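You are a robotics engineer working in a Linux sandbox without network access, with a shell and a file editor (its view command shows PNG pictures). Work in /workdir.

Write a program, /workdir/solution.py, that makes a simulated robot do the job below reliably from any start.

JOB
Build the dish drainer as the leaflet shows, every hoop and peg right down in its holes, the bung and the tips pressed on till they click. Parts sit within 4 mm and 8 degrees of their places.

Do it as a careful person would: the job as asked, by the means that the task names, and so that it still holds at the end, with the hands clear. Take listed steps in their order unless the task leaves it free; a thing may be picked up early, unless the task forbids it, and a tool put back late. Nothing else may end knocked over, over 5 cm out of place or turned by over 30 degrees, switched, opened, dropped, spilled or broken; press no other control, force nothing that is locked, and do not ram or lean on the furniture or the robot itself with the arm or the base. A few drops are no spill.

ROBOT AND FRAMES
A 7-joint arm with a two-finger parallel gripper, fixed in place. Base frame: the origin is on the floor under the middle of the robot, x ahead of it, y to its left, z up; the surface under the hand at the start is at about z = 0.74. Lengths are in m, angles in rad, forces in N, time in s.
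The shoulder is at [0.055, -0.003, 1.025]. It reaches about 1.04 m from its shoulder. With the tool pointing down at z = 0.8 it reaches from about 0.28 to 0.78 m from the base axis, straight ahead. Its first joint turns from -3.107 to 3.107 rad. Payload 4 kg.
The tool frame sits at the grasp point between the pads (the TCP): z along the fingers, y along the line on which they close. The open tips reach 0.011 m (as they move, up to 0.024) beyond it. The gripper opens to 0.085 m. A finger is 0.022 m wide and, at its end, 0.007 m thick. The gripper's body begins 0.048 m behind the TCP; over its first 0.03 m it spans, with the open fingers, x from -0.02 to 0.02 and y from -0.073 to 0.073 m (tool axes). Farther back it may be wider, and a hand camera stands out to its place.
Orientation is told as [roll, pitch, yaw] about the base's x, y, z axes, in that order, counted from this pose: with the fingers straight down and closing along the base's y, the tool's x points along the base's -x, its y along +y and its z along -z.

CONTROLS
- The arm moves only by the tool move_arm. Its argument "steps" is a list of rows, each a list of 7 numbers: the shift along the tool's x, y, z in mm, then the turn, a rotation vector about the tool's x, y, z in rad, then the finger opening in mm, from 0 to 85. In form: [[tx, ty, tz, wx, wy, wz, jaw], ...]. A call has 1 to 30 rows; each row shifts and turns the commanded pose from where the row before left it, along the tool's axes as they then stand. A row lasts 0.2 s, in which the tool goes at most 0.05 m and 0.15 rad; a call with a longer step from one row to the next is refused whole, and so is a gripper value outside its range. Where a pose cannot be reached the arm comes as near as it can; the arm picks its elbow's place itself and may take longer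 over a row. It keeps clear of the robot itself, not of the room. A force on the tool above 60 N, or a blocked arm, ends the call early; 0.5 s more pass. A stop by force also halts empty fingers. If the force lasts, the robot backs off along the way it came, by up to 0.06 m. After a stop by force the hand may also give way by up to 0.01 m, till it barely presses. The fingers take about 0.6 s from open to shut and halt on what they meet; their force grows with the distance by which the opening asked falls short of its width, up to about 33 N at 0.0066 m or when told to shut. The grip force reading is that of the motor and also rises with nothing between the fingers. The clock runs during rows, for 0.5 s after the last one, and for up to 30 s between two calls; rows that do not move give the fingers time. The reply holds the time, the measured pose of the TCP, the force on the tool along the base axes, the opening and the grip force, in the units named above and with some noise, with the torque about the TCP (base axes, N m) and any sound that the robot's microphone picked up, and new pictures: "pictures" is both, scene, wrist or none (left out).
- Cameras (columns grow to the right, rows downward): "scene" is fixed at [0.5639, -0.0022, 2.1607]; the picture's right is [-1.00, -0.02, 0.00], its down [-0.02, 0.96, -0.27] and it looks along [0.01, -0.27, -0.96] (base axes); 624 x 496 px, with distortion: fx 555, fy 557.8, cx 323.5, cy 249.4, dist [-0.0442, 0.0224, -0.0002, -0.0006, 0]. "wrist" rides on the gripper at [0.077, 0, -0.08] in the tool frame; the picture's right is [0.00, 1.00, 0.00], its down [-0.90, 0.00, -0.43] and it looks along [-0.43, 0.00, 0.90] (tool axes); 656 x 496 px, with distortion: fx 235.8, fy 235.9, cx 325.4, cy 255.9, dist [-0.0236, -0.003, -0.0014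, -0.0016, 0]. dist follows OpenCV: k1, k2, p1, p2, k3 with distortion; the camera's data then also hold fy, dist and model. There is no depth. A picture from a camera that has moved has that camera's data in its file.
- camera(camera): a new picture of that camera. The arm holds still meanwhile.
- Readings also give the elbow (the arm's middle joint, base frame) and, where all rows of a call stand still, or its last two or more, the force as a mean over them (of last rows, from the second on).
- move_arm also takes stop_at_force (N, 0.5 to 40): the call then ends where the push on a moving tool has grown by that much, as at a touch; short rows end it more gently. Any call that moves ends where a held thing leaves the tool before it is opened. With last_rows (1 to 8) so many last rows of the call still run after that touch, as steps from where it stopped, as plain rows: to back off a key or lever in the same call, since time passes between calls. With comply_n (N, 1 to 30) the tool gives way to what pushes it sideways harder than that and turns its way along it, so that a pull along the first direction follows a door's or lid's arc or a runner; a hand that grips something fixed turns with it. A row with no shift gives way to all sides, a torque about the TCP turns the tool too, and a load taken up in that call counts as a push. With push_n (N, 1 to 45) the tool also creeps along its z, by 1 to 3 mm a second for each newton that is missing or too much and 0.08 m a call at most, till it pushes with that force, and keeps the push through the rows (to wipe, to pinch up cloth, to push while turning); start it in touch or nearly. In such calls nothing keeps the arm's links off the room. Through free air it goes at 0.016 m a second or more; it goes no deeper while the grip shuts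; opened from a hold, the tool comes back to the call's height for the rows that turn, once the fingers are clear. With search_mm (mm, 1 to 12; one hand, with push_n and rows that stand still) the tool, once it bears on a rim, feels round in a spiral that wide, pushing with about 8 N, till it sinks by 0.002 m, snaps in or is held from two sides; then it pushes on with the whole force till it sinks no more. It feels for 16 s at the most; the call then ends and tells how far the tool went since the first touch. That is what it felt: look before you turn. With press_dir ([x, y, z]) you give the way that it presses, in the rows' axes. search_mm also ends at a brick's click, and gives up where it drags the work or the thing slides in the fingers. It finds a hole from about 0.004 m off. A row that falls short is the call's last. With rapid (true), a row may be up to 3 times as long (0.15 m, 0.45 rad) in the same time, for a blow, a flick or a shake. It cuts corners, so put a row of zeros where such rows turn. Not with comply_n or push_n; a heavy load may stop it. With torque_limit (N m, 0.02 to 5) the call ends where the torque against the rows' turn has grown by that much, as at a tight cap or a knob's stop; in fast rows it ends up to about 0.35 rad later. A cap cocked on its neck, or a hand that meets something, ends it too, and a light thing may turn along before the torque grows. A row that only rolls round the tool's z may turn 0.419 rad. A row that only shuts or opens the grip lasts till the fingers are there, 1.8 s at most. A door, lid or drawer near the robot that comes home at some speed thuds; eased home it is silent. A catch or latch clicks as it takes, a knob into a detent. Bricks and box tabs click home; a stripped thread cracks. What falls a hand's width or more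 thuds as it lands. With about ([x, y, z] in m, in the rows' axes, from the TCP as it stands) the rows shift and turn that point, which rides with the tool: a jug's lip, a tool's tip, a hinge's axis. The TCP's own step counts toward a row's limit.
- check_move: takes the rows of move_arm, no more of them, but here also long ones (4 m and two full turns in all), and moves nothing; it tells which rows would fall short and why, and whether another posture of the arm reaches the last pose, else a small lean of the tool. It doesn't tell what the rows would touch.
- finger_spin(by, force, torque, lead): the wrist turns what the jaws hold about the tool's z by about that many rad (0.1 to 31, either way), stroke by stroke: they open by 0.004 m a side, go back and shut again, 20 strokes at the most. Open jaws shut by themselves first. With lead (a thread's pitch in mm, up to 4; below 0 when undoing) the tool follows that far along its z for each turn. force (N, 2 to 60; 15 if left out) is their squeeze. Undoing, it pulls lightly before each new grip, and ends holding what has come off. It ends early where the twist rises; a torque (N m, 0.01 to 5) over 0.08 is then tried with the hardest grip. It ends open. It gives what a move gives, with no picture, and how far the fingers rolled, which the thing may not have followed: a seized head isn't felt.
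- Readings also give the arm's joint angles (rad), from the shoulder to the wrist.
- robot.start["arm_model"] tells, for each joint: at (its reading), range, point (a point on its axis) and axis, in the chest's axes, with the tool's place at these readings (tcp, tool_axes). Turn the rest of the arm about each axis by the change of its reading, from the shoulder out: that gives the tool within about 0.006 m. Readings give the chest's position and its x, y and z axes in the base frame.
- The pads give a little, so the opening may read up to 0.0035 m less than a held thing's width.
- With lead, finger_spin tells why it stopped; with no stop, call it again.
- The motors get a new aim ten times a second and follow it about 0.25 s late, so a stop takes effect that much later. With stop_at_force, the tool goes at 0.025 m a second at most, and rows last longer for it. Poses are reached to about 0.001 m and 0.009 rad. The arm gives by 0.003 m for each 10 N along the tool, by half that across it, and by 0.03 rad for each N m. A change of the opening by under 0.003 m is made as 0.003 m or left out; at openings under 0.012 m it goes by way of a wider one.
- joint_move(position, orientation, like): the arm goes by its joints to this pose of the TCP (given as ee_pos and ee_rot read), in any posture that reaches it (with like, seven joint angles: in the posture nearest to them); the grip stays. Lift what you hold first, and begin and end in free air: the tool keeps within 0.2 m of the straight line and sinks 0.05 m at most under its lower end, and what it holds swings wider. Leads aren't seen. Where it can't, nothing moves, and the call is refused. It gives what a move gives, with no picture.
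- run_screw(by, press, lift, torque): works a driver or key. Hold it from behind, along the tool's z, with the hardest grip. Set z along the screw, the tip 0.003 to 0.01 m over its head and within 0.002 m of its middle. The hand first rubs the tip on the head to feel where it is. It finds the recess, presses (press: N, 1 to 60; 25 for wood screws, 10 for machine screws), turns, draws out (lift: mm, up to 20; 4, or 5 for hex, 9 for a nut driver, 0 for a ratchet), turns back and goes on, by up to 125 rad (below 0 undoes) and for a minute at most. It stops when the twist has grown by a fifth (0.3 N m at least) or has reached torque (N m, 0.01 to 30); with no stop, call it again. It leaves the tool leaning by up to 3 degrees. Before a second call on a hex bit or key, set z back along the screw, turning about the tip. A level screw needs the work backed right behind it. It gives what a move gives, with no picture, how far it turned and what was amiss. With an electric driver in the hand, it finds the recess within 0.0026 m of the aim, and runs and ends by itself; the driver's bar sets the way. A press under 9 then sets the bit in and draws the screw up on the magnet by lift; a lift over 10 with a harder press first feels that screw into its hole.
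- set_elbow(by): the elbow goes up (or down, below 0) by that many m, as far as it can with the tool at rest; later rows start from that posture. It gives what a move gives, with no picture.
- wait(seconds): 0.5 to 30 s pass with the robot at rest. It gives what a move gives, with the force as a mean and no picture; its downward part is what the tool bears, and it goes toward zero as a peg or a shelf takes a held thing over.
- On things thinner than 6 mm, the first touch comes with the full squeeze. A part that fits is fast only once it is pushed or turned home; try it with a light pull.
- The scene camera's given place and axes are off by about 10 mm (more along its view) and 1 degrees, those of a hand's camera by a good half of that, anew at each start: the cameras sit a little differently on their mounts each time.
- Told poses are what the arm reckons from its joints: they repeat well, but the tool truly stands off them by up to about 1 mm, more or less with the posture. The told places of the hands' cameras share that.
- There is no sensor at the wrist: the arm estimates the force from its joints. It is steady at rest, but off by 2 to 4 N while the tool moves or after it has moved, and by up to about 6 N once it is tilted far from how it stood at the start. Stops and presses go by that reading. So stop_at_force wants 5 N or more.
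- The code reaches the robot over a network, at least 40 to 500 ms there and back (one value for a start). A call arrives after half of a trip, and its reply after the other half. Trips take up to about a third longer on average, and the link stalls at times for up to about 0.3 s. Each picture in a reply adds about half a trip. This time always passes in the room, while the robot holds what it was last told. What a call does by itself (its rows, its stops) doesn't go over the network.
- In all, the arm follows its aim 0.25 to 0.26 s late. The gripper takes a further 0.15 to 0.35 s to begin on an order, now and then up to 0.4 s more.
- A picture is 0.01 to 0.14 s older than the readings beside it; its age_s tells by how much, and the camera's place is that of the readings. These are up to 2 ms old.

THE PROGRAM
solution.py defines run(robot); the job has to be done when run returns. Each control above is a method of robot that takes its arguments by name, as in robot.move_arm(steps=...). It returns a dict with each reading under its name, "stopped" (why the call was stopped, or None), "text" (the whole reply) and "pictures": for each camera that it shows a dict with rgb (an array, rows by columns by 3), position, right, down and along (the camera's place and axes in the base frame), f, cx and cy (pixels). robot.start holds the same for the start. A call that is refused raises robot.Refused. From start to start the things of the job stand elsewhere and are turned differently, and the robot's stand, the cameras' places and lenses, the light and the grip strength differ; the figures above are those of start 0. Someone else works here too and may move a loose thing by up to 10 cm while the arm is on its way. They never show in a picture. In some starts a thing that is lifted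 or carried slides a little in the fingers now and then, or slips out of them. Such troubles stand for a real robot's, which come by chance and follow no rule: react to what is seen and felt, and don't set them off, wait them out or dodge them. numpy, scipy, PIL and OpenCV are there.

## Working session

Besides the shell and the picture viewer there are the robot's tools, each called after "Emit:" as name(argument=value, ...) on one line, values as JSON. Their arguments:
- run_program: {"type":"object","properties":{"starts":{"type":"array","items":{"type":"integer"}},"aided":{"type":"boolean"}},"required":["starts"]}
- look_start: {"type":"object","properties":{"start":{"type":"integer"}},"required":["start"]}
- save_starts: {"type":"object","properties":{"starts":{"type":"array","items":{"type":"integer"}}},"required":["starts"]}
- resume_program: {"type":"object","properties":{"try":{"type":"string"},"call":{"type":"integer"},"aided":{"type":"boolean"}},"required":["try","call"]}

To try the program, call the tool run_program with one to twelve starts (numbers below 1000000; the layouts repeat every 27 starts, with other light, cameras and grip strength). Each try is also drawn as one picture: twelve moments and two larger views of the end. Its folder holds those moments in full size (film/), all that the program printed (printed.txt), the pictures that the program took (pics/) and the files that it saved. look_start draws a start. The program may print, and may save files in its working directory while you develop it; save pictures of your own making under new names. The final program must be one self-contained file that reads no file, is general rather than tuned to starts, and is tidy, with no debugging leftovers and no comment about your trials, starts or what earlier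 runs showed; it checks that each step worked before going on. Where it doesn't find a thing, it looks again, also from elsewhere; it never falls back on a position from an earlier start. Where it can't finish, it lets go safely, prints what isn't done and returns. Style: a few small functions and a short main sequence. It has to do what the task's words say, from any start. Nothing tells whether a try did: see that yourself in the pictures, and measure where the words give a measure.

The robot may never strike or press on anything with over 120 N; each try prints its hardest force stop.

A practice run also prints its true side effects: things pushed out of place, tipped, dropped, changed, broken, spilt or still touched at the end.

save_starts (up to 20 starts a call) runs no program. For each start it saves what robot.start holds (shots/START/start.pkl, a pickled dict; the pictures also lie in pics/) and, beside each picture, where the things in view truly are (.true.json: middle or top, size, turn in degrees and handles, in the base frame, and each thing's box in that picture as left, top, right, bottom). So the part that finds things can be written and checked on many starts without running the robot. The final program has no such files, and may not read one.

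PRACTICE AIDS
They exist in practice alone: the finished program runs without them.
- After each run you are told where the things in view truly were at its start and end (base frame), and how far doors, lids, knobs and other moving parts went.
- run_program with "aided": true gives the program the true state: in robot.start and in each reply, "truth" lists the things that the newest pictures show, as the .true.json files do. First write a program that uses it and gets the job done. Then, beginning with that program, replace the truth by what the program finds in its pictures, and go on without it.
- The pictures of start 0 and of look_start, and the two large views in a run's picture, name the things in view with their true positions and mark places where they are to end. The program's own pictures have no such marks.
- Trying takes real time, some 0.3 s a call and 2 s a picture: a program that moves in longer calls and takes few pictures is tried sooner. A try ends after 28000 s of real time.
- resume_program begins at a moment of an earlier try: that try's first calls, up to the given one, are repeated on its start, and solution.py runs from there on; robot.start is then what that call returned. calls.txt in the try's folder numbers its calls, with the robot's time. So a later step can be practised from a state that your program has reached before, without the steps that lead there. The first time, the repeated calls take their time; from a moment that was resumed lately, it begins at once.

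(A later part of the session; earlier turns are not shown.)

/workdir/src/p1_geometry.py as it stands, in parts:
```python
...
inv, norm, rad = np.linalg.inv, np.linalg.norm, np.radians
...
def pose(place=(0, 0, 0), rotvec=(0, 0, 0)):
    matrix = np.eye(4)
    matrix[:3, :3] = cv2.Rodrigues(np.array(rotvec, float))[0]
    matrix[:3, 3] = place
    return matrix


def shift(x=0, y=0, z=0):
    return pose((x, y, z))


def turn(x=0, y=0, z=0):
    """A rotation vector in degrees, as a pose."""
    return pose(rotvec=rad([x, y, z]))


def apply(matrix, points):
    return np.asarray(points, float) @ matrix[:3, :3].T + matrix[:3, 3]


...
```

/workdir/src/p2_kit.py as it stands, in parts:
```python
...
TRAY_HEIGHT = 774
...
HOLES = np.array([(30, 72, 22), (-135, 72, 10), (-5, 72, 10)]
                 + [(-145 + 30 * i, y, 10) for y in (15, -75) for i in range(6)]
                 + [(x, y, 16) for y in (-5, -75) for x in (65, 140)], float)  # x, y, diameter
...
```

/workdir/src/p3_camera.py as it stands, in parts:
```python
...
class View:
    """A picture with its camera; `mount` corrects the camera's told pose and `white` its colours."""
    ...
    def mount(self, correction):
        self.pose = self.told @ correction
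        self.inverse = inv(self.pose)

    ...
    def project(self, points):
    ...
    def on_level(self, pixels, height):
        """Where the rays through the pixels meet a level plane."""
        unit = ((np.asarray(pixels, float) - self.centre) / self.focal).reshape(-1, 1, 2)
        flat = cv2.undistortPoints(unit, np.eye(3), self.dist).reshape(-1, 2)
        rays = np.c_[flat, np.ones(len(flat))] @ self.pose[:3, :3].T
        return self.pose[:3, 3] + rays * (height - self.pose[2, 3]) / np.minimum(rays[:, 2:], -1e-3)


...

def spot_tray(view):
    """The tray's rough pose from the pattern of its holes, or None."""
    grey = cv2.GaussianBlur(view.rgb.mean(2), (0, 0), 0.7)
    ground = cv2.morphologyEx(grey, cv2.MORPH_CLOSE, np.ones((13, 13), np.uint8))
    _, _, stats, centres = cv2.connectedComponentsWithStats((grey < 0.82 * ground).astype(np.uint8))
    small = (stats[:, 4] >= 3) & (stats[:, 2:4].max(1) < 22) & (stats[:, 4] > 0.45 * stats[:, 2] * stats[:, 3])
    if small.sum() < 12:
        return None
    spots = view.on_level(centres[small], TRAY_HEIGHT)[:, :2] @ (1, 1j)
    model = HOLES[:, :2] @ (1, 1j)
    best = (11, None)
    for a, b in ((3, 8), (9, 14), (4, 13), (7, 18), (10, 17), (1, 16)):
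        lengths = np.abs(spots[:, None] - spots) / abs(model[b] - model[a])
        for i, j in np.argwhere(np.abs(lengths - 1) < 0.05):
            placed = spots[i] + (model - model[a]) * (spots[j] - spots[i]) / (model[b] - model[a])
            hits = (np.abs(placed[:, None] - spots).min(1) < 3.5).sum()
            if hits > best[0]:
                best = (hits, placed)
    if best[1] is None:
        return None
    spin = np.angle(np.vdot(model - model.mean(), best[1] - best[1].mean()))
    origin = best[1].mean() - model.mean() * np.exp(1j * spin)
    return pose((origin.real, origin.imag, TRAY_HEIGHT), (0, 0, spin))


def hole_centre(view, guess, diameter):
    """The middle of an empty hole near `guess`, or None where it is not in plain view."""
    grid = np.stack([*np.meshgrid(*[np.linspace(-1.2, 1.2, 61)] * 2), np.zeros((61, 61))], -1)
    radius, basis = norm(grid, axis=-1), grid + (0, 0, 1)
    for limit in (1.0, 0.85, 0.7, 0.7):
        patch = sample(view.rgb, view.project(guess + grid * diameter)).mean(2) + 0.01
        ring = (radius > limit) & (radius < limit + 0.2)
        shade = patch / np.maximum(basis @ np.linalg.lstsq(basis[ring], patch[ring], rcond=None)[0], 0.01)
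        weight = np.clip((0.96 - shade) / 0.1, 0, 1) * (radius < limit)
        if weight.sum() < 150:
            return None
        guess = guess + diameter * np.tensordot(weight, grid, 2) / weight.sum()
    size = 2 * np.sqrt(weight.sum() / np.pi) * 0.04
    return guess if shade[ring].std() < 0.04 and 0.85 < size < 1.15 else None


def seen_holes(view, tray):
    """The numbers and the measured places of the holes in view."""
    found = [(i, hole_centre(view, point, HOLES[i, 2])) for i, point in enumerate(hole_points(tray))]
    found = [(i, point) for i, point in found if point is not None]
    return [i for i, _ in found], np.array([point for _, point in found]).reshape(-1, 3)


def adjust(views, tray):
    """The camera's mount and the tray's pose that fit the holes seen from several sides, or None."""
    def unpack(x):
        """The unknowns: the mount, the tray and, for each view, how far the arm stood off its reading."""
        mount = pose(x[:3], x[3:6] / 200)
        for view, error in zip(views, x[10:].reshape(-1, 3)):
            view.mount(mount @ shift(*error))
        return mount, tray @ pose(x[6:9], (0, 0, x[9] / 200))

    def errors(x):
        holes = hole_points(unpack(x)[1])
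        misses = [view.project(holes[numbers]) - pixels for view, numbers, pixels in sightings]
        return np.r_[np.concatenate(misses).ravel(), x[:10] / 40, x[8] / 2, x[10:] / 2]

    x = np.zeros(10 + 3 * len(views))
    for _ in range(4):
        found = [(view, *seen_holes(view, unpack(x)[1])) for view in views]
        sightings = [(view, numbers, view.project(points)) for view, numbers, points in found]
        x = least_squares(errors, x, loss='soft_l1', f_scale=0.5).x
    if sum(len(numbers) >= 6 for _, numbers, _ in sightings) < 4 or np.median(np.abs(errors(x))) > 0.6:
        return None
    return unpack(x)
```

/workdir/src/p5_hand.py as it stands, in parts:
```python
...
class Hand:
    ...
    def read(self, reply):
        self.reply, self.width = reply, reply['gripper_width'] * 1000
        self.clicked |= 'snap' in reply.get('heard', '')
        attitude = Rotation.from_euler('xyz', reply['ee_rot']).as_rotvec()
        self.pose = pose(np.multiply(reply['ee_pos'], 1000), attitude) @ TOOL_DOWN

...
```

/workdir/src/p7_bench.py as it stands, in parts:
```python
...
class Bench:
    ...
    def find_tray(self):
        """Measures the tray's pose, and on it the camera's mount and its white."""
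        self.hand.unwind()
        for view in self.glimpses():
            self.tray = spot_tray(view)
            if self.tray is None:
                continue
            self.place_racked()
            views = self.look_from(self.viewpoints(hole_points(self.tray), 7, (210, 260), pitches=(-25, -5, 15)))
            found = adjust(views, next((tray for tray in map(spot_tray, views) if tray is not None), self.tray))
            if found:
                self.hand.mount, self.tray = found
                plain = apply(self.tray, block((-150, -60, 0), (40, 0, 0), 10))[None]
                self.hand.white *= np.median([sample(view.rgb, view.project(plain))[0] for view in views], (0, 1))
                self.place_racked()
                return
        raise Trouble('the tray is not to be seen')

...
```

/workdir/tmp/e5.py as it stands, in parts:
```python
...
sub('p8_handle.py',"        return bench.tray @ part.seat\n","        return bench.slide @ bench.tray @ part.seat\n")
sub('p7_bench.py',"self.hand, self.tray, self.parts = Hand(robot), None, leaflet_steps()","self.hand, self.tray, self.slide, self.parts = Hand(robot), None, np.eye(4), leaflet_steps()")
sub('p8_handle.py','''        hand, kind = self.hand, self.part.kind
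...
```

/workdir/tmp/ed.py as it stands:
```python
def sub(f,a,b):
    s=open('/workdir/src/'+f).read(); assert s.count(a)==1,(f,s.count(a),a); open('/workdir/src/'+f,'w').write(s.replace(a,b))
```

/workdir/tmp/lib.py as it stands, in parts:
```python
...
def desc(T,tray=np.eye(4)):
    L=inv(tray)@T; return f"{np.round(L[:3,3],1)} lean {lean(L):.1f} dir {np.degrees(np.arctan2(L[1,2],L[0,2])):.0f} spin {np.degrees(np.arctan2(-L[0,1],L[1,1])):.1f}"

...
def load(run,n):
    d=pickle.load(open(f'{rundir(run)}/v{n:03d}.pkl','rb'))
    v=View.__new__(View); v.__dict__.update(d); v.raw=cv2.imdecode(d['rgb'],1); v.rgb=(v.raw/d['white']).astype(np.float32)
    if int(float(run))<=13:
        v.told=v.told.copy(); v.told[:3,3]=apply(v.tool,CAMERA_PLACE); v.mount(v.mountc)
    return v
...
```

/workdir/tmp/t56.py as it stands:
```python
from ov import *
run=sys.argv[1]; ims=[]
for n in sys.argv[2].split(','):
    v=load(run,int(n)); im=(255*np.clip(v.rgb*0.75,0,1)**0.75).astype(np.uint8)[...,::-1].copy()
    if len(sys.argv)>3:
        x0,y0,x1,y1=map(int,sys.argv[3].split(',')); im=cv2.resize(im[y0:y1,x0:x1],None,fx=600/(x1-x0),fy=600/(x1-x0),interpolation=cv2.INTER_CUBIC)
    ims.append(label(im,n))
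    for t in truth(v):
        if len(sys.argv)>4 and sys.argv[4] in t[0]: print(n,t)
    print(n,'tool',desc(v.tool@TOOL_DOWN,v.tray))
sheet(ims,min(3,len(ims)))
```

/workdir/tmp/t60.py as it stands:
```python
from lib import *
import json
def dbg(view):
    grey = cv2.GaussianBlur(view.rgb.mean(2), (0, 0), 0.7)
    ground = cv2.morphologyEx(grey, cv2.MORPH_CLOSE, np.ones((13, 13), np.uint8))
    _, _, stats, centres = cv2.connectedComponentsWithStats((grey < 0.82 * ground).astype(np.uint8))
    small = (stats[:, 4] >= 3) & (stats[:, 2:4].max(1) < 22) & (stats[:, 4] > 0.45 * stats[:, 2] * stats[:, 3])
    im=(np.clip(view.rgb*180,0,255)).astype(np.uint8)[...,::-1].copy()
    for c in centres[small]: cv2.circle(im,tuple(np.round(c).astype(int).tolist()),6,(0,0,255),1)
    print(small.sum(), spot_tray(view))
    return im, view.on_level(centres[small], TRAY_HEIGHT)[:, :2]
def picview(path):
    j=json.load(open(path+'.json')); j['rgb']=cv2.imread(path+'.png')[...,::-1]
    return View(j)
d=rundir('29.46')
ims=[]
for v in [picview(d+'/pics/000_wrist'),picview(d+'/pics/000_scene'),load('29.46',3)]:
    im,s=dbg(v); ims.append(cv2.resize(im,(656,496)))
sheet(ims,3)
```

View /workdir/tmp/a.png

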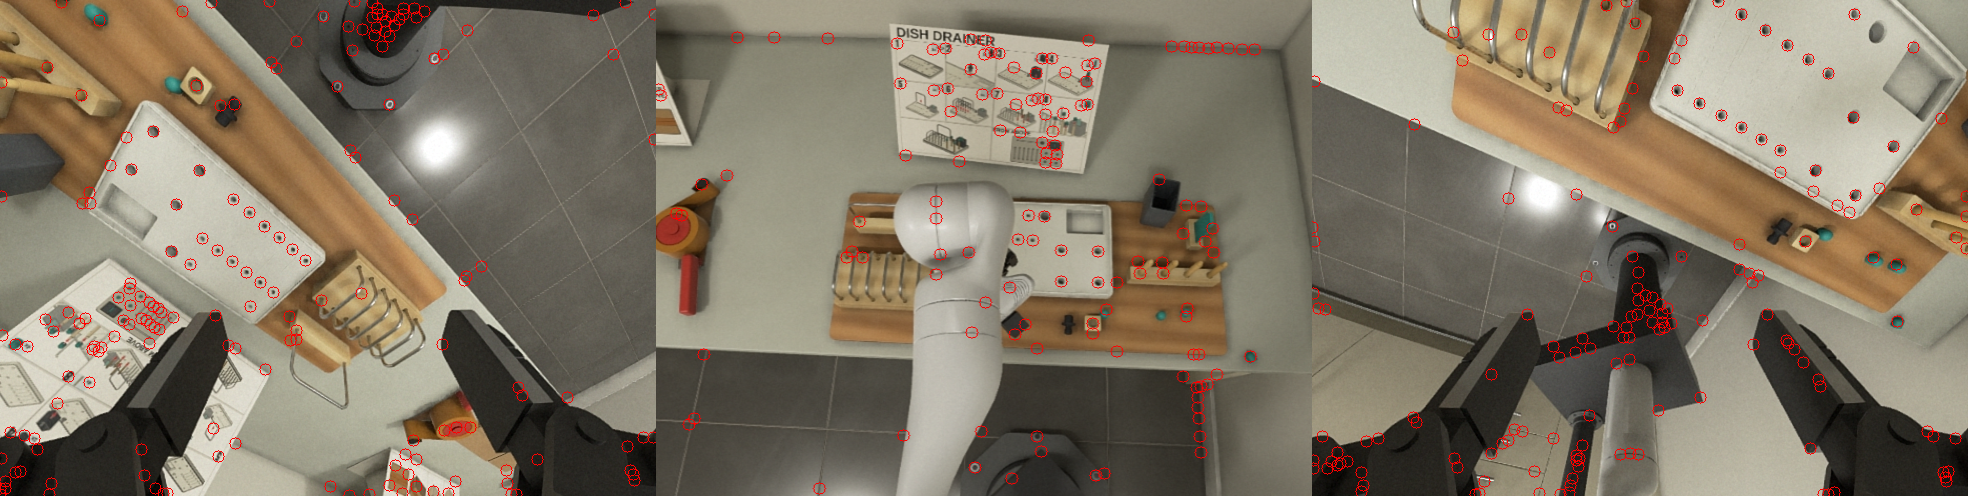

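```bash
cd /workdir/tmp; cat >> t60.py <<'E'
print(open(d+'/pics/000_wrist.json').read())
tray=shift(530.5,-311,774)@turn(z=-135)
for v in [picview(d+'/pics/000_wrist'),load('29.46',3)]:
    im,s=dbg(v)
    L=apply(inv(tray),np.c_[s,np.full(len(s),774)])[:,:2]
    L=L[(np.abs(L[:,0])<175)&(np.abs(L[:,1])<110)]
    print(L[np.lexsort(L.T)].T)
E
python3 t60.py; cat ../runs/029_start48/pics/000_wrist.json
```

```text
177 None
127 None
161 None
{"position": [0.3354, -0.2023, 1.1574], "right": [0.002, 1.0, 0.001], "down": [0.9024, -0.0023, 0.4307], "along": [0.4307, 0.0001, -0.9025], "f": 235.8, "cx": 325.4, "cy": 255.9, "fy": 235.9, "dist": [-0.0236, -0.003, -0.0014, -0.0016, 0], "model": "radial", "age_s": 0.025}
177 None
[[-174.69   13.96  -17.36  -48.81   77.69   45.87  109.51  172.82 -129.78  172.03  -49.87  -18.41   13.61   45.25  108.34   76.26 -112.53 -147.21  -39.73
  -164.44   97.38  134.54]
 [ -78.31  -53.69  -53.61  -53.42  -52.76  -52.43  -52.13  -52.    -11.1    21.68   41.08   41.63   42.18   42.22   42.28   42.71   65.31   81.44  100.99
   101.54  102.59  102.63]]
161 None
[[-108.7  -103.02 -104.01  125.67 -104.23  -53.03  -21.33   42.41   11.09   74.83  106.56  169.94 -105.17  -71.56 -125.78 -161.87  -71.73 -143.27  169.35
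   -51.88  -22.05   10.43   41.97   73.84  106.2 ]
 [-103.73  -93.    -78.35  -55.43  -54.27  -32.94  -32.71  -32.25  -32.23  -32.19  -31.95  -31.08  -20.45   -6.12    4.      4.52   11.77   16.71   42.93
    60.29   62.78   63.02   63.08   63.33   64.24]]
{"position": [0.11, -0.4412, 1.1221], "right": [0.0022, 1.0, 0.0009], "down": [0.9037, -0.0023, 0.4281], "along": [0.4281, -0.0001, -0.9037], "f": 235.8, "cx": 325.4, "cy": 255.9, "fy": 235.9, "dist": [-0.0236, -0.003, -0.0014, -0.0016, 0], "model": "radial", "age_s": 0.099}
```

```bash
cd /workdir; grep -H "\] tray " runs/02[2-9]*/log.txt | sed -e 's/.*start//' -e 's/.log.txt.*\] tray//' -e 's/lean.*spin//' | cut -c1-130
```

```text
10 [ 516.7 -431.6  774.1]  -134.9 mount [ 1.7 -0.3  5.3] [ 0.1  0.1 -0.1] [202.4 200.2 185.3]
13 [ 552.  -325.8  773.9]  -135.1 mount [ 0.1 -0.6 -5.8] [0.2 0.3 0.4] [181.3 184.8 177. ]
15 [ 551.8 -325.5  774.1]  -135.1 mount [ 0.3  3.7 -2.6] [-0.2 -0.2 -0.3] [171.9 167.2 150.1]
2 [ 410.3 -396.9  773.8]  -135.1 mount [-0.7 -5.6  3.1] [0.3 0.5 0.5] [170.3 170.9 155.3]
22 [ 552.8 -467.3  774.2]  -135.2 mount [-1.4  0.2 -3.5] [-0.6 -0.4  0.4] [171.  162.1 133.6]
5 [ 551.6 -467.7  773.9]  -135.2 mount [ 1.6 -5.5  2.7] [-0.5 -0.3 -0.2] [191.3 178.  153.4]
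10 [ 516.7 -431.6  774.1]  -135.0 mount [ 1.9 -0.4  5.3] [ 0.1  0.  -0. ] [202.4 200.1 185.2]
13 [ 552.  -325.9  773.9]  -135.1 mount [ 0.1 -0.7 -5.7] [0.2 0.2 0.5] [181.6 185.  177.4]
22 [ 552.9 -467.3  774.2]  -135.1 mount [-1.7  0.3 -3.6] [-0.6 -0.3  0.4] [171.  161.9 133.2]
4 [ 481.9 -396.2  773.9]  -134.9 mount [0.5 0.6 7.2] [-0.3  0.8 -0.4] [162.1 166.6 151.5]
6 [ 445.7 -431.5  774. ]  -135.1 mount [-1.5 -0.6 -2.6] [-0.2 -0.5 -0.1] [173.4 166.4 149.4]
7 [ 551.3 -467.6  773.9]  -135.1 mount [ 3.8  0.1 -2.6] [-0.2 -0.3 -0.2] [154.  152.2 138.1]
36 [ 480.6 -324.5  773.9]  -135.2 mount [ 1.8 -4.7  5. ] [-0.9 -0.2  0.3] [194.2 193.  186.3]
37 [ 515.9 -432.   774. ]  -135.5 mount [-6.6 -0.3  1.6] [-0.   0.5  0.2] [152.9 146.3 132. ]
38 [ 516.2 -361.3  774. ]  -135.2 mount [-3.2  3.8 -7.8] [ 0.4 -0.3  0.3] [206.6 218.1 207. ]
39 [ 551.9 -324.4  773.9]  -135.1 mount [ 3.3 -0.6 -1.4] [-0.1  0.2  0.6] [163.6 173.  170.2]
41 [ 551.9 -396.6  774. ]  -135.0 mount [-2.  -7.3  2.8] [-0.4  0.4  0.2] [187.5 174.8 149.1]
43 [ 481.1 -396.5  774. ]  -135.2 mount [  1.5  -0.2 -12.3] [-0.3  0.1 -0.1] [185.2 179.5 162.3]
44 [ 481.6 -325.3  773.8]  -135.0 mount [-5.3 -1.1  3.1] [ 0.1 -0.2 -0.4] [202.  206.1 198. ]
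45 [ 551.2 -467.3  773.9]  -135.5 mount [-1.6  3.6  5.7] [-0.1 -0.6  0.1] [155.7 157.4 147. ]
47 [ 552.8 -396.5  773.8]  -134.5 mount [ 0.3  0.  -7.2] [ 0.7  0.2 -0.3] [207.3 197.1 173. ]
48 [ 480.7 -396.4  774. ]  -135.1 mount [ 1.1 -2.2 -1.2] [ 0.2 -0.   0.4] [172.7 173.4 160.1]
50 [ 445.9 -433.   774. ]  -135.2 mount [ 2.5  0.8 -9.8] [-0.2 -0.  -0.3] [184.2 179.8 160.5]
51 [ 516.8 -290.4  773.9]  -135.2 mount [-1.9 -3.8 -6.4] [-0.2  0.3  0.3] [182.  176.6 168.3]
52 [ 516.8 -431.6  773.9]  -135.1 mount [ 0.9  0.8 -8.6] [-0.   0.   0.7] [176.2 172.7 152. ]
53 [ 411.1 -467.6  774. ]  -135.2 mount [ 3.6 -1.2  7.9] [ 0.5 -0.1  0.9] [170.5 172.6 160.3]
54 [ 551.9 -468.4  774. ]  -135.6 mount [ 6.8  4.3 -0.7] [ 0.6 -0.6  0.3] [180.  181.6 169.7]
55 [ 495.1 -312.5  774. ]  -134.9 mount [ 6.8 -5.1  7.8] [0.4 0.2 0.3] [191.9 187.  171.3]
57 [ 446.5 -431.9  773.9]  -134.9 mount [ 2.   3.6 -8.6] [-0.1  0.1 -0.7] [162.2 178.  176.1]
63 [ 481.  -326.8  773.9]  -135.3 mount [ 3.   1.2 -3.1] [-0.1  0.1 -0.3] [158.  154.9 137. ]
71 [ 480.8 -325.6  773.9]  -135.1 mount [-0.8  1.6  0.5] [0.4 0.  0.3] [178.7 173.9 151.8]
```

```bash
cd /workdir/tmp; python3 - <<'E'
from ed import sub
s=open('/workdir/src/p3_camera.py').read()
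a=s.index('def spot_tray'); b=s.index('def hole_centre')
new='''def match_holes(view):
    """The numbers and the pixels of the holes that are known by their pattern; none if too few are."""
    grey = cv2.GaussianBlur(view.rgb.mean(2), (0, 0), 0.7)
    ground = cv2.morphologyEx(grey, cv2.MORPH_CLOSE, np.ones((13, 13), np.uint8))
    _, _, stats, centres = cv2.connectedComponentsWithStats((grey < 0.82 * ground).astype(np.uint8))
    small = (stats[:, 4] >= 3) & (stats[:, 2:4].max(1) < 22) & (stats[:, 4] > 0.45 * stats[:, 2] * stats[:, 3])
    numbers, pixels = np.zeros(0, int), np.zeros((0, 2))
    if not small.any():
        return numbers, pixels
    spots, model = view.on_level(centres[small], TRAY_HEIGHT)[:, :2] @ (1, 1j), HOLES[:, :2] @ (1, 1j)
    for a, b in ((3, 8), (9, 14), (4, 13), (7, 18), (10, 17), (1, 16)):
        scales = (spots - spots[:, None]) / (model[b] - model[a])
        for i, j in np.argwhere(np.abs(np.abs(scales) - 1) < 0.15):
            misses = np.abs(spots[i] + (model[:, None] - model[a]) * scales[i, j] - spots)
            hits = np.flatnonzero(misses.min(1) < 4)
            if len(hits) > max(len(numbers), 13):
                numbers, pixels = hits, centres[small][misses[hits].argmin(1)]
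    return numbers, pixels


def spot_tray(view):
    """The tray's rough pose, or None."""
    numbers, pixels = match_holes(view)
    if not len(numbers):
        return None
    spots, model = view.on_level(pixels, TRAY_HEIGHT)[:, :2] @ (1, 1j), HOLES[numbers, :2] @ (1, 1j)
    spin = np.angle(np.vdot(model - model.mean(), spots - spots.mean()))
    origin = spots.mean() - model.mean() * np.exp(1j * spin)
    return pose((origin.real, origin.imag, TRAY_HEIGHT), (0, 0, spin))


'''
s=s[:a]+new+s[b:]
open('/workdir/src/p3_camera.py','w').write(s)
sub('p3_camera.py','''    x = np.zeros(10 + 3 * len(views))
    for _ in range(4):
        found = [(view, *seen_holes(view, unpack(x)[1])) for view in views]
        sightings = [(view, numbers, view.project(points)) for view, numbers, points in found]
        x = least_squares(errors, x, loss='soft_l1', f_scale=0.5).x
    if sum(len(numbers) >= 6 for _, numbers, _ in sightings) < 4 or np.median(np.abs(errors(x))) > 0.6:
        return None
    return unpack(x)
''','''    x, sightings = np.zeros(10 + 3 * len(views)), [(view, *match_holes(view)) for view in views]
    for _ in range(4):
        x = least_squares(errors, x, loss='soft_l1', f_scale=0.5).x
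        found = [(view, *seen_holes(view, unpack(x)[1])) for view in views]
        sightings = [(view, numbers, view.project(points)) for view, numbers, points in found]
    counts = np.bincount([number for _, numbers, _ in sightings for number in numbers], minlength=len(HOLES))
    return unpack(x) if (counts >= 2).sum() >= 17 and np.median(np.abs(errors(x))) < 0.6 else None
''')
sub('p7_bench.py',"found = adjust(views, next((tray for tray in map(spot_tray, views) if tray is not None), self.tray))","found = adjust(views, self.tray)")
E
cat > t61.py <<'E'
from lib import *
import json,os
def picview(path):
    j=json.load(open(path+'.json')); j['rgb']=cv2.imread(path+'.png')[...,::-1]
    return View(j)
rng=np.random.default_rng(0)
for d in sorted(glob.glob('/workdir/runs/02[69]_start*')):
    run=d.split('/')[-1].replace('_start','.')
    t=time.time(); w,s=picview(d+'/pics/000_wrist'),picview(d+'/pics/000_scene')
    hits=[len(match_holes(v)[0]) for v in (w,s)]; t=time.time()-t
    if not os.path.exists(d+'/v007.pkl'): print(run,hits,[len(match_holes(load(run,n))[0]) for n in range(1,6)]); continue
    views=[v for v in (load(run,n) for n in range(1,13)) if v.tray is not None and np.all(v.white==180)]
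    for v in views: v.mount(np.eye(4))
    tray0=spot_tray(w)
    if tray0 is None: tray0=views[0].tray
    out=adjust(views,tray0); line=f'{run} {hits} {t:.1f}s {[len(match_holes(v)[0]) for v in views]} '+(desc(out[1]).split(' lean')[0]+str(out[0][:3,3]) if out else 'FAIL')
    err=pose(rng.normal(0,[7,7,15]),rng.normal(0,0.02,3))
    for v in views: v.told=v.told@err; v.mount(np.eye(4))
    o2=adjust(views,shift(*rng.normal(0,10,2))@tray0)
    print(line,'| err',err[:3,3].round(),(o2[1]-out[1])[:3,3] if o2 and out else 'FAIL',flush=True)
E
python3 t61.py
```

```text
026.36 [19, 19] 0.2s [16, 16, 15, 17, 19, 19, 19] [ 480.6 -324.6  773.9][ 1.78 -4.67  4.99] | err [ 1. -1. 10.] [ 0.    0.   -0.02]
026.37 [18, 19] 0.6s [19, 18, 19, 17, 17, 16, 15] [ 515.9 -432.   774. ][-6.64 -0.31  1.65] | err [-5. -9. -9.] [-0.01 -0.    0.  ]
026.38 [19, 0] 0.2s [19, 19, 19, 17, 15, 18, 18] [ 516.2 -361.3  774. ][-3.22  3.77 -7.84] | err [-4. -2.  6.] [-0.    0.   -0.01]
026.39 [19, 19] 0.3s [19, 18, 19, 17, 16, 17, 15] [ 551.9 -324.4  773.9][ 3.29 -0.59 -1.37] | err [  6.   1. -11.] [-0.    0.    0.01]
026.41 [19, 19] 0.6s [18, 19, 18, 17, 15, 16, 17] [ 551.9 -396.6  774. ][-1.96 -7.27  2.78] | err [-1.  4.  3.] [ 0.  0. -0.]
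026.43 [19, 19] 0.3s [19, 19, 19, 18, 16, 17, 18] [ 481.1 -396.5  774. ][  1.47  -0.23 -12.26] | err [-9. 11. 20.] [0.01 0.   0.  ]
026.44 [19, 19] 0.2s [15, 18, 16, 17, 19, 18, 19] [ 481.6 -325.3  773.8][-5.28 -1.05  3.11] | err [13.  9.  5.] [-0.01  0.   -0.  ]
026.45 [17, 17] 0.2s [19, 19, 19, 17, 14, 17, 15] [ 551.2 -467.3  773.9][-1.59  3.55  5.68] | err [  3.   5. -18.] [0.01 0.   0.02]
029.46 [19, 0] [16, 18, 17, 16, 0]
029.47 [16, 19] 0.2s [19, 19, 19, 17, 16, 17, 16] [ 552.8 -396.5  773.8][ 0.26  0.04 -7.22] | err [ 2. -2. 24.] [ 0.   -0.   -0.02]
029.48 [18, 19] 0.2s [19, 19, 19, 17, 16, 17, 16] [ 480.7 -396.4  774. ][ 1.07 -2.17 -1.17] | err [ 7. -4. 27.] [-0.    0.   -0.03]
029.50 [19, 19] 0.2s [19, 19, 17, 15, 17, 15, 19] [ 445.9 -433.   774. ][ 2.55  0.77 -9.82] | err [ 1. -4. -6.] [-0.  0.  0.]
029.51 [19, 0] 0.2s [15, 16, 15, 17, 19, 18, 19] [ 516.8 -290.4  773.9][-1.91 -3.8  -6.43] | err [-5. 12. -4.] [0.   0.   0.02]
029.52 [18, 19] 0.2s [15, 17, 15, 17, 19, 19, 19] [ 516.8 -431.6  773.9][ 0.94  0.77 -8.63] | err [  1.  -4. -20.] [-0.   -0.    0.02]
029.53 [19, 19] 0.2s [17, 19, 19, 18, 16, 16, 16] [ 411.1 -467.6  774. ][ 3.58 -1.2   7.92] | err [  6.  -9. -11.] [-0.  0.  0.]
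029.54 [17, 19] 0.3s [19, 19, 19, 16, 17, 17, 15] [ 552.  -468.4  774. ][ 6.83  4.26 -0.68] | err [-1.  1. 10.] [ 0.    0.   -0.01]
029.55 [16, 19] 0.2s [19, 19, 18, 17, 15, 17, 15] [ 516.2 -291.2  774. ][ 7.41 -5.27  7.88] | err [6. 6. 1.] [-0.01  0.    0.  ]
029.57 [19, 19] 0.2s [19, 19, 19, 17, 16, 17, 18] [ 446.5 -431.9  773.9][ 2.02  3.63 -8.59] | err [ -4.  -7. -16.] [0.   0.   0.01]
029.63 [19, 0] 0.2s [19, 18, 19, 17, 15, 17, 16] [ 481.  -326.8  773.9][ 3.01  1.16 -3.13] | err [ 10.   8. -35.] [0.   0.01 0.04]
029.71 [16, 19] 1.1s [19, 18, 18, 17, 16, 15, 16] [ 480.8 -325.6  773.9][-0.75  1.64  0.51] | err [  2.  -3. -29.] [-0.    0.    0.02]
```

```bash
cd /workdir/tmp; grep -E "identify|PLAN|MISHAP|fit " ../runs/029_start47/log.txt | cut -c1-200 | head -14; echo; grep -E "identify|PLAN|MISHAP|fit " ../runs/029_start50/log.txt | cut -c1-250 | head -24; cat ov.py | head -40; python3 t56.py 29.47 12,13,14 0,0,656,496 bung
```

```text
[37] identify cup [236.   4.  21.] [8, 9, 10, 11] -> [226.9   4.8 -23.5] lean 2.8 dir -24 spin -94.2 0.44 10.1s
[37] identify bung [ 124.  -128.    -4.4] [8, 9, 10, 11] -> [ 105.9 -133.6   -8.9] lean 93.0 dir 24 spin 23.7 0.53 13.3s
[37] identify tip [ 268.  -140.   -13.6] [8, 9, 10, 11] -> [ 274.8 -138.5  -13.8] lean 92.1 dir -161 spin -160.8 0.61 6.4s
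[37] identify tip [ 396.  -208.   -13.6] [8, 9, 10, 11] -> [ 397.4 -207.4  -23.3] lean 1.6 dir -158 spin 123.5 0.75 6.7s
[37] identify tip [ 316.  -132.   -13.6] [8, 9, 10, 11] -> [ 325.  -130.4  -15.7] lean 83.3 dir -161 spin -161.1 0.69 6.2s
[37] identify tip [ 172.  -136.   -13.6] [8, 9, 10, 11] -> [ 170.5 -126.4  -15.6] lean 83.2 dir -88 spin -87.5 0.49 6.7s
[47] identify bung [ 120.  -128.    -4.4] [12, 13, 14] -> [ 104.7 -132.    -9.3] lean 89.7 dir 19 spin 19.1 0.61 15.3s
[47] MISHAP there is no way to grip it
[57] identify bung [ 120.  -128.    -4.4] [15, 16, 17] -> [ 104.8 -132.    -9.5] lean 89.3 dir 19 spin 19.1 0.63 7.5s
[57] MISHAP there is no way to grip it
[67] identify bung [ 120.  -128.    -4.4] [18, 19, 20] -> [ 104.9 -131.9   -9.4] lean 90.1 dir 19 spin 19.4 0.64 6.8s
[67] MISHAP there is no way to grip it
[77] identify bung [ 120.  -128.    -4.4] [21, 22, 23] -> [ 104.6 -132.1   -9.5] lean 89.5 dir 19 spin 19.1 0.63 6.0s
[77] MISHAP there is no way to grip it

[35] identify cup [244.  68.  21.] [8, 9, 10, 11] -> [246.7  77.4 -24.2] lean 1.5 dir 145 spin -73.1 0.61 7.4s
[35] identify bung [268.   40.   -4.4] [8, 9, 10, 11] -> [261.5  43.9 -10.9] lean 85.0 dir 176 spin 176.3 0.45 16.1s
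[35] identify tip [ 452.  -196.   -23.6] [8, 9, 10, 11] -> [ 460.7 -196.4  -24.9] lean 87.9 dir 172 spin 171.6 0.95 7.0s
[35] identify tip [ 320.  -128.   -13.6] [8, 9, 10, 11] -> [ 318.6 -129.   -23.7] lean 1.4 dir -91 spin 162.5 0.92 6.7s
[35] identify tip [ 220.  -128.   -13.6] [8, 9, 10, 11] -> [ 218.4 -129.2  -23.8] lean 1.0 dir -29 spin 132.9 0.91 6.2s
[35] identify tip [ 268.  -136.   -13.6] [8, 9, 10, 11] -> [ 268.4 -136.9  -23.8] lean 2.0 dir -68 spin 139.7 0.9 7.2s
[45] identify bung [212.   84.   -4.4] [12, 13, 14] -> [220.1  95.  -24.2] lean 4.1 dir 179 spin 126.0 0.57 9.6s
[45] MISHAP there is no way to grip it
[56] identify bung [236.  116.   -4.4] [15, 16, 17] -> [261.9 105.1 -16.2] lean 67.2 dir 175 spin 174.5 0.21 9.7s
[56] identify bung [260.   40.   -4.4] [15, 16, 17] -> [272.9  41.7   0.6] lean 120.6 dir 145 spin 142.8 0.57 7.3s
[56] MISHAP there is no way to grip it
[66] identify bung [212.   76.   -4.4] [18, 19, 20] -> [212.1  96.5  -8.9] lean 94.8 dir -74 spin -73.8 0.45 3.1s
[66] identify bung [ 168.  -140.    -4.4] [18, 19, 20] -> [ 171.6 -123.6  -16.4] lean 72.2 dir -107 spin -107.2 0.84 5.2s
[66] PLAN bung stage3/15 w 28 opening 42 spot [ 0.   0.  16.4] pick [ 166.8 -139.2    5.5] lean 2.8 dir 73 spin -107.2 | put [  -1.8 -171.8    7.9] lean 15.0 dir -135 spin -135.0 23.1s
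[70] fit bung [ 172.3 -124.4  -16.3] lean 72.3 dir -108 spin -107.5 [21] moved [-1.   0.1  0. ] [-0.2 -0.  -0.3] support 0.85
[73] MISHAP the fingers met something
[82] identify bung [ 168.  -144.    -4.4] [22, 23, 24] -> [ 172.4 -124.1  -15.9] lean 72.8 dir -107 spin -107.0 0.69 3.3s
[82] PLAN bung stage13/15 w 16 opening 30 spot [ 8.  0. 21.] pick [ 164.8 -162.5   14.7] lean 13.2 dir -10 spin -111.5 | put [ -18.8 -188.8   10.2] lean 15.0 dir -135 spin -135.0 13.6s
[85] fit bung [ 172.8 -124.   -15.8] lean 73.0 dir -108 spin -111.6 [25] moved [-0.2 -0.4 -0. ] [-0.2 -0.1 -0.1] support 0.85
[92] fit bung carried [26] moved [0.7 0.5 0.2] [-0.2  1.3  0.3] support 0.79
[92] fit bung carried [26] moved [0.5 0.5 0.8] [-0.2  1.5  0.3] support 0.8
[92] fit bung carried [26] moved [0.8 0.5 0.5] [-0.3  2.7  0.2] support 0.81
[107] identify bung [   0.  -168.    -4.4] [27, 28, 29] -> [  11.5 -155.2  -10.5] lean 91.0 dir -136 spin -135.8 0.72 3.6s
[107] PLAN bung stage47/45 w 16 opening 30 spot [ 8.  0. 21.] pick [ -21.8 -181.9    8.9] lean 47.1 dir -147 spin 43.9 | put [ 374.5 -184.5   20.2] lean 45.0 dir -45 spin -45.0 19.0s
from lib import *
import os
KINDS={k.name:k for k in (BUNG,CUP,DIVIDER,TALL_HOOP,PLATE_HOOP,PEG,TIP)}
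def fits(run,ns=None,name=None):
    out=[]
    for f in sorted(glob.glob(rundir(run)+'/f[0-9]*.pkl')):
        n=int(os.path.basename(f)[1:4])
        if ns and n not in ns: continue
        d=pickle.load(open(f,'rb'))
        if name and name not in d['kind']: continue
        d['n']=n; out.append(d)
    return out
def solids_of(v,kind,T):
    b=bench_of(v); c=[p for p in b.parts if p.kind is kind and p.pose is not None]
    p=min(c,key=lambda p:norm(p.pose[:3,3]-T[:3,3])) if c else None
    return b.solids(p)
if __name__=='__main__':
    run=sys.argv[1]; ns=None; name=None
    for a in sys.argv[2:]:
        if a[0].isdigit(): ns=(ns or [])+(list(range(int(a.split('-')[0]),int(a.split('-')[-1])+1)))
        else: name=a
    ims=[]
    for d in fits(run,ns,name):
        v=load(run,d['n']); k=KINDS[d['kind']]; T=d['out'][0]
        if d['carried']: T=v.tool@T
        sol=[s for s in solids_of(v,k,T)] if not d['carried'] else [(v.tray,FIXTURES[2:])]
        ims.append(label(overlay(v,k,T,sol,size=380,pad=25),f"{d['n']} {d['kind']} {d['out'][1]:.2f}"))
    sheet(ims[:25],min(5,len(ims)))
12 tool [ 121.5 -129.2   45.3] lean 20.0 dir -135 spin 44.7
13 tool [ 119.9 -140.3   43.4] lean 0.2 dir 165 spin -105.2
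14 tool [ 127.1 -127.5   45.8] lean 19.8 dir -45 spin 134.7
```

View /workdir/tmp/a.png

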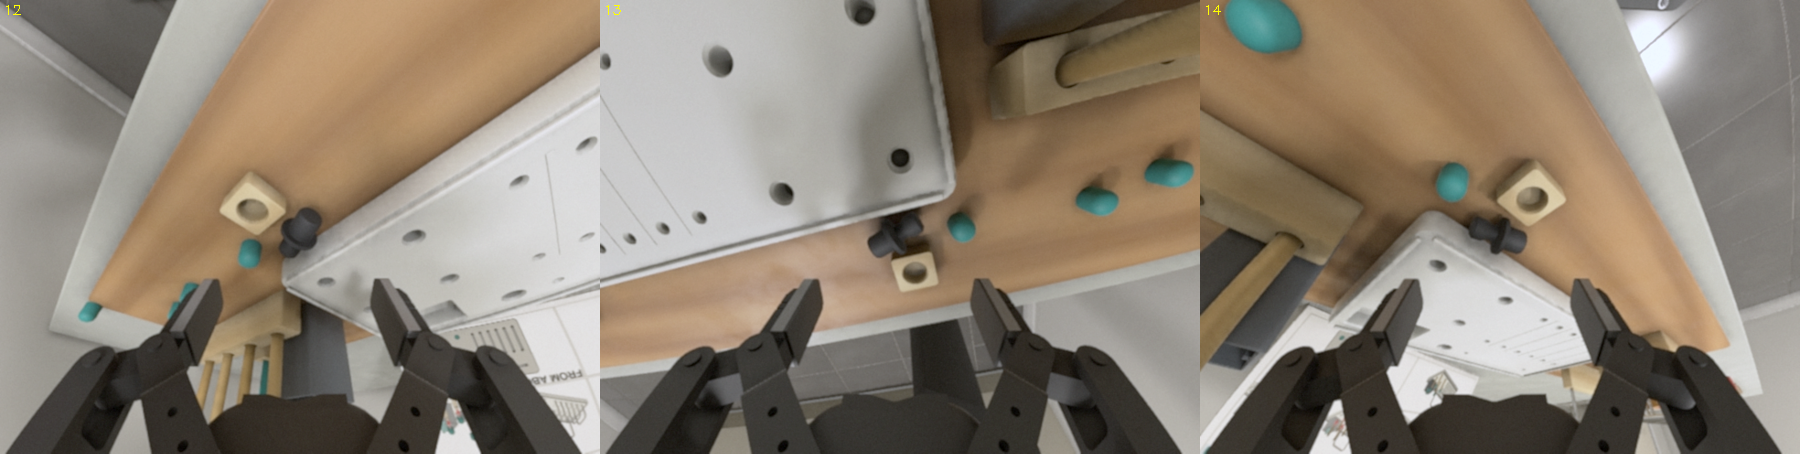

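```bash
cd /workdir/tmp; python3 t56.py 29.50 8,9,10,11,12,13 0,0,656,496 | cut -c1-100; cat t32.py
```

```text
8 tool [ 366.6 -144.2  154. ] lean 10.0 dir -15 spin 165.1
9 tool [ 44.6 -93.3 153.7] lean 10.2 dir 75 spin -104.6
10 tool [232.4  -5.3 153.7] lean 10.2 dir 75 spin -104.6
11 tool [ 428.1 -144.   153.2] lean 10.1 dir 45 spin -134.7
12 tool [249.7  24.1 117.9] lean 0.1 dir 105 spin 105.4
13 tool [179.3  25.6 101.8] lean 20.2 dir -165 spin 15.3
from lib import *
import sys
run=sys.argv[1]; ns=[int(x) for x in sys.argv[2].split(',')]; kind={'tip':TIP,'bung':BUNG,'cup':CUP}[sys.argv[3]]; pt=[float(x) for x in sys.argv[4].split(',')]
vs=[load(run,n) for n in ns]; b=bench_of(vs[0]); P=apply(b.tray,pt)
part=min([p for p in b.parts if p.kind is kind and p.pose is not None],key=lambda p:norm(p.pose[:3,3]-P)); print('prior',desc(part.pose,b.tray))
sol=b.solids(part)
T,s=identify(kind,P,vs,b.tray,sol); print(desc(T,b.tray),s, mouth_seen(T,vs))
ims=[label(overlay(v,kind,T,sol,330,30),str(v.n)) for v in vs]
floor=ground(b.tray,P)
for rest in kind.rests:
    if lying(rest): continue
    T,s=fit_resting(kind,shift(*P[:2],floor)@rest,vs,sol,(12,8,5,3),15); T,s=fit_resting(kind,T,vs,sol,(3,2,2,2)); print(desc(T,b.tray),s, mouth_seen(T,vs))
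ims+=[label(overlay(v,kind,T,sol,330,30),str(v.n)) for v in vs]
sheet(ims,len(vs))
```

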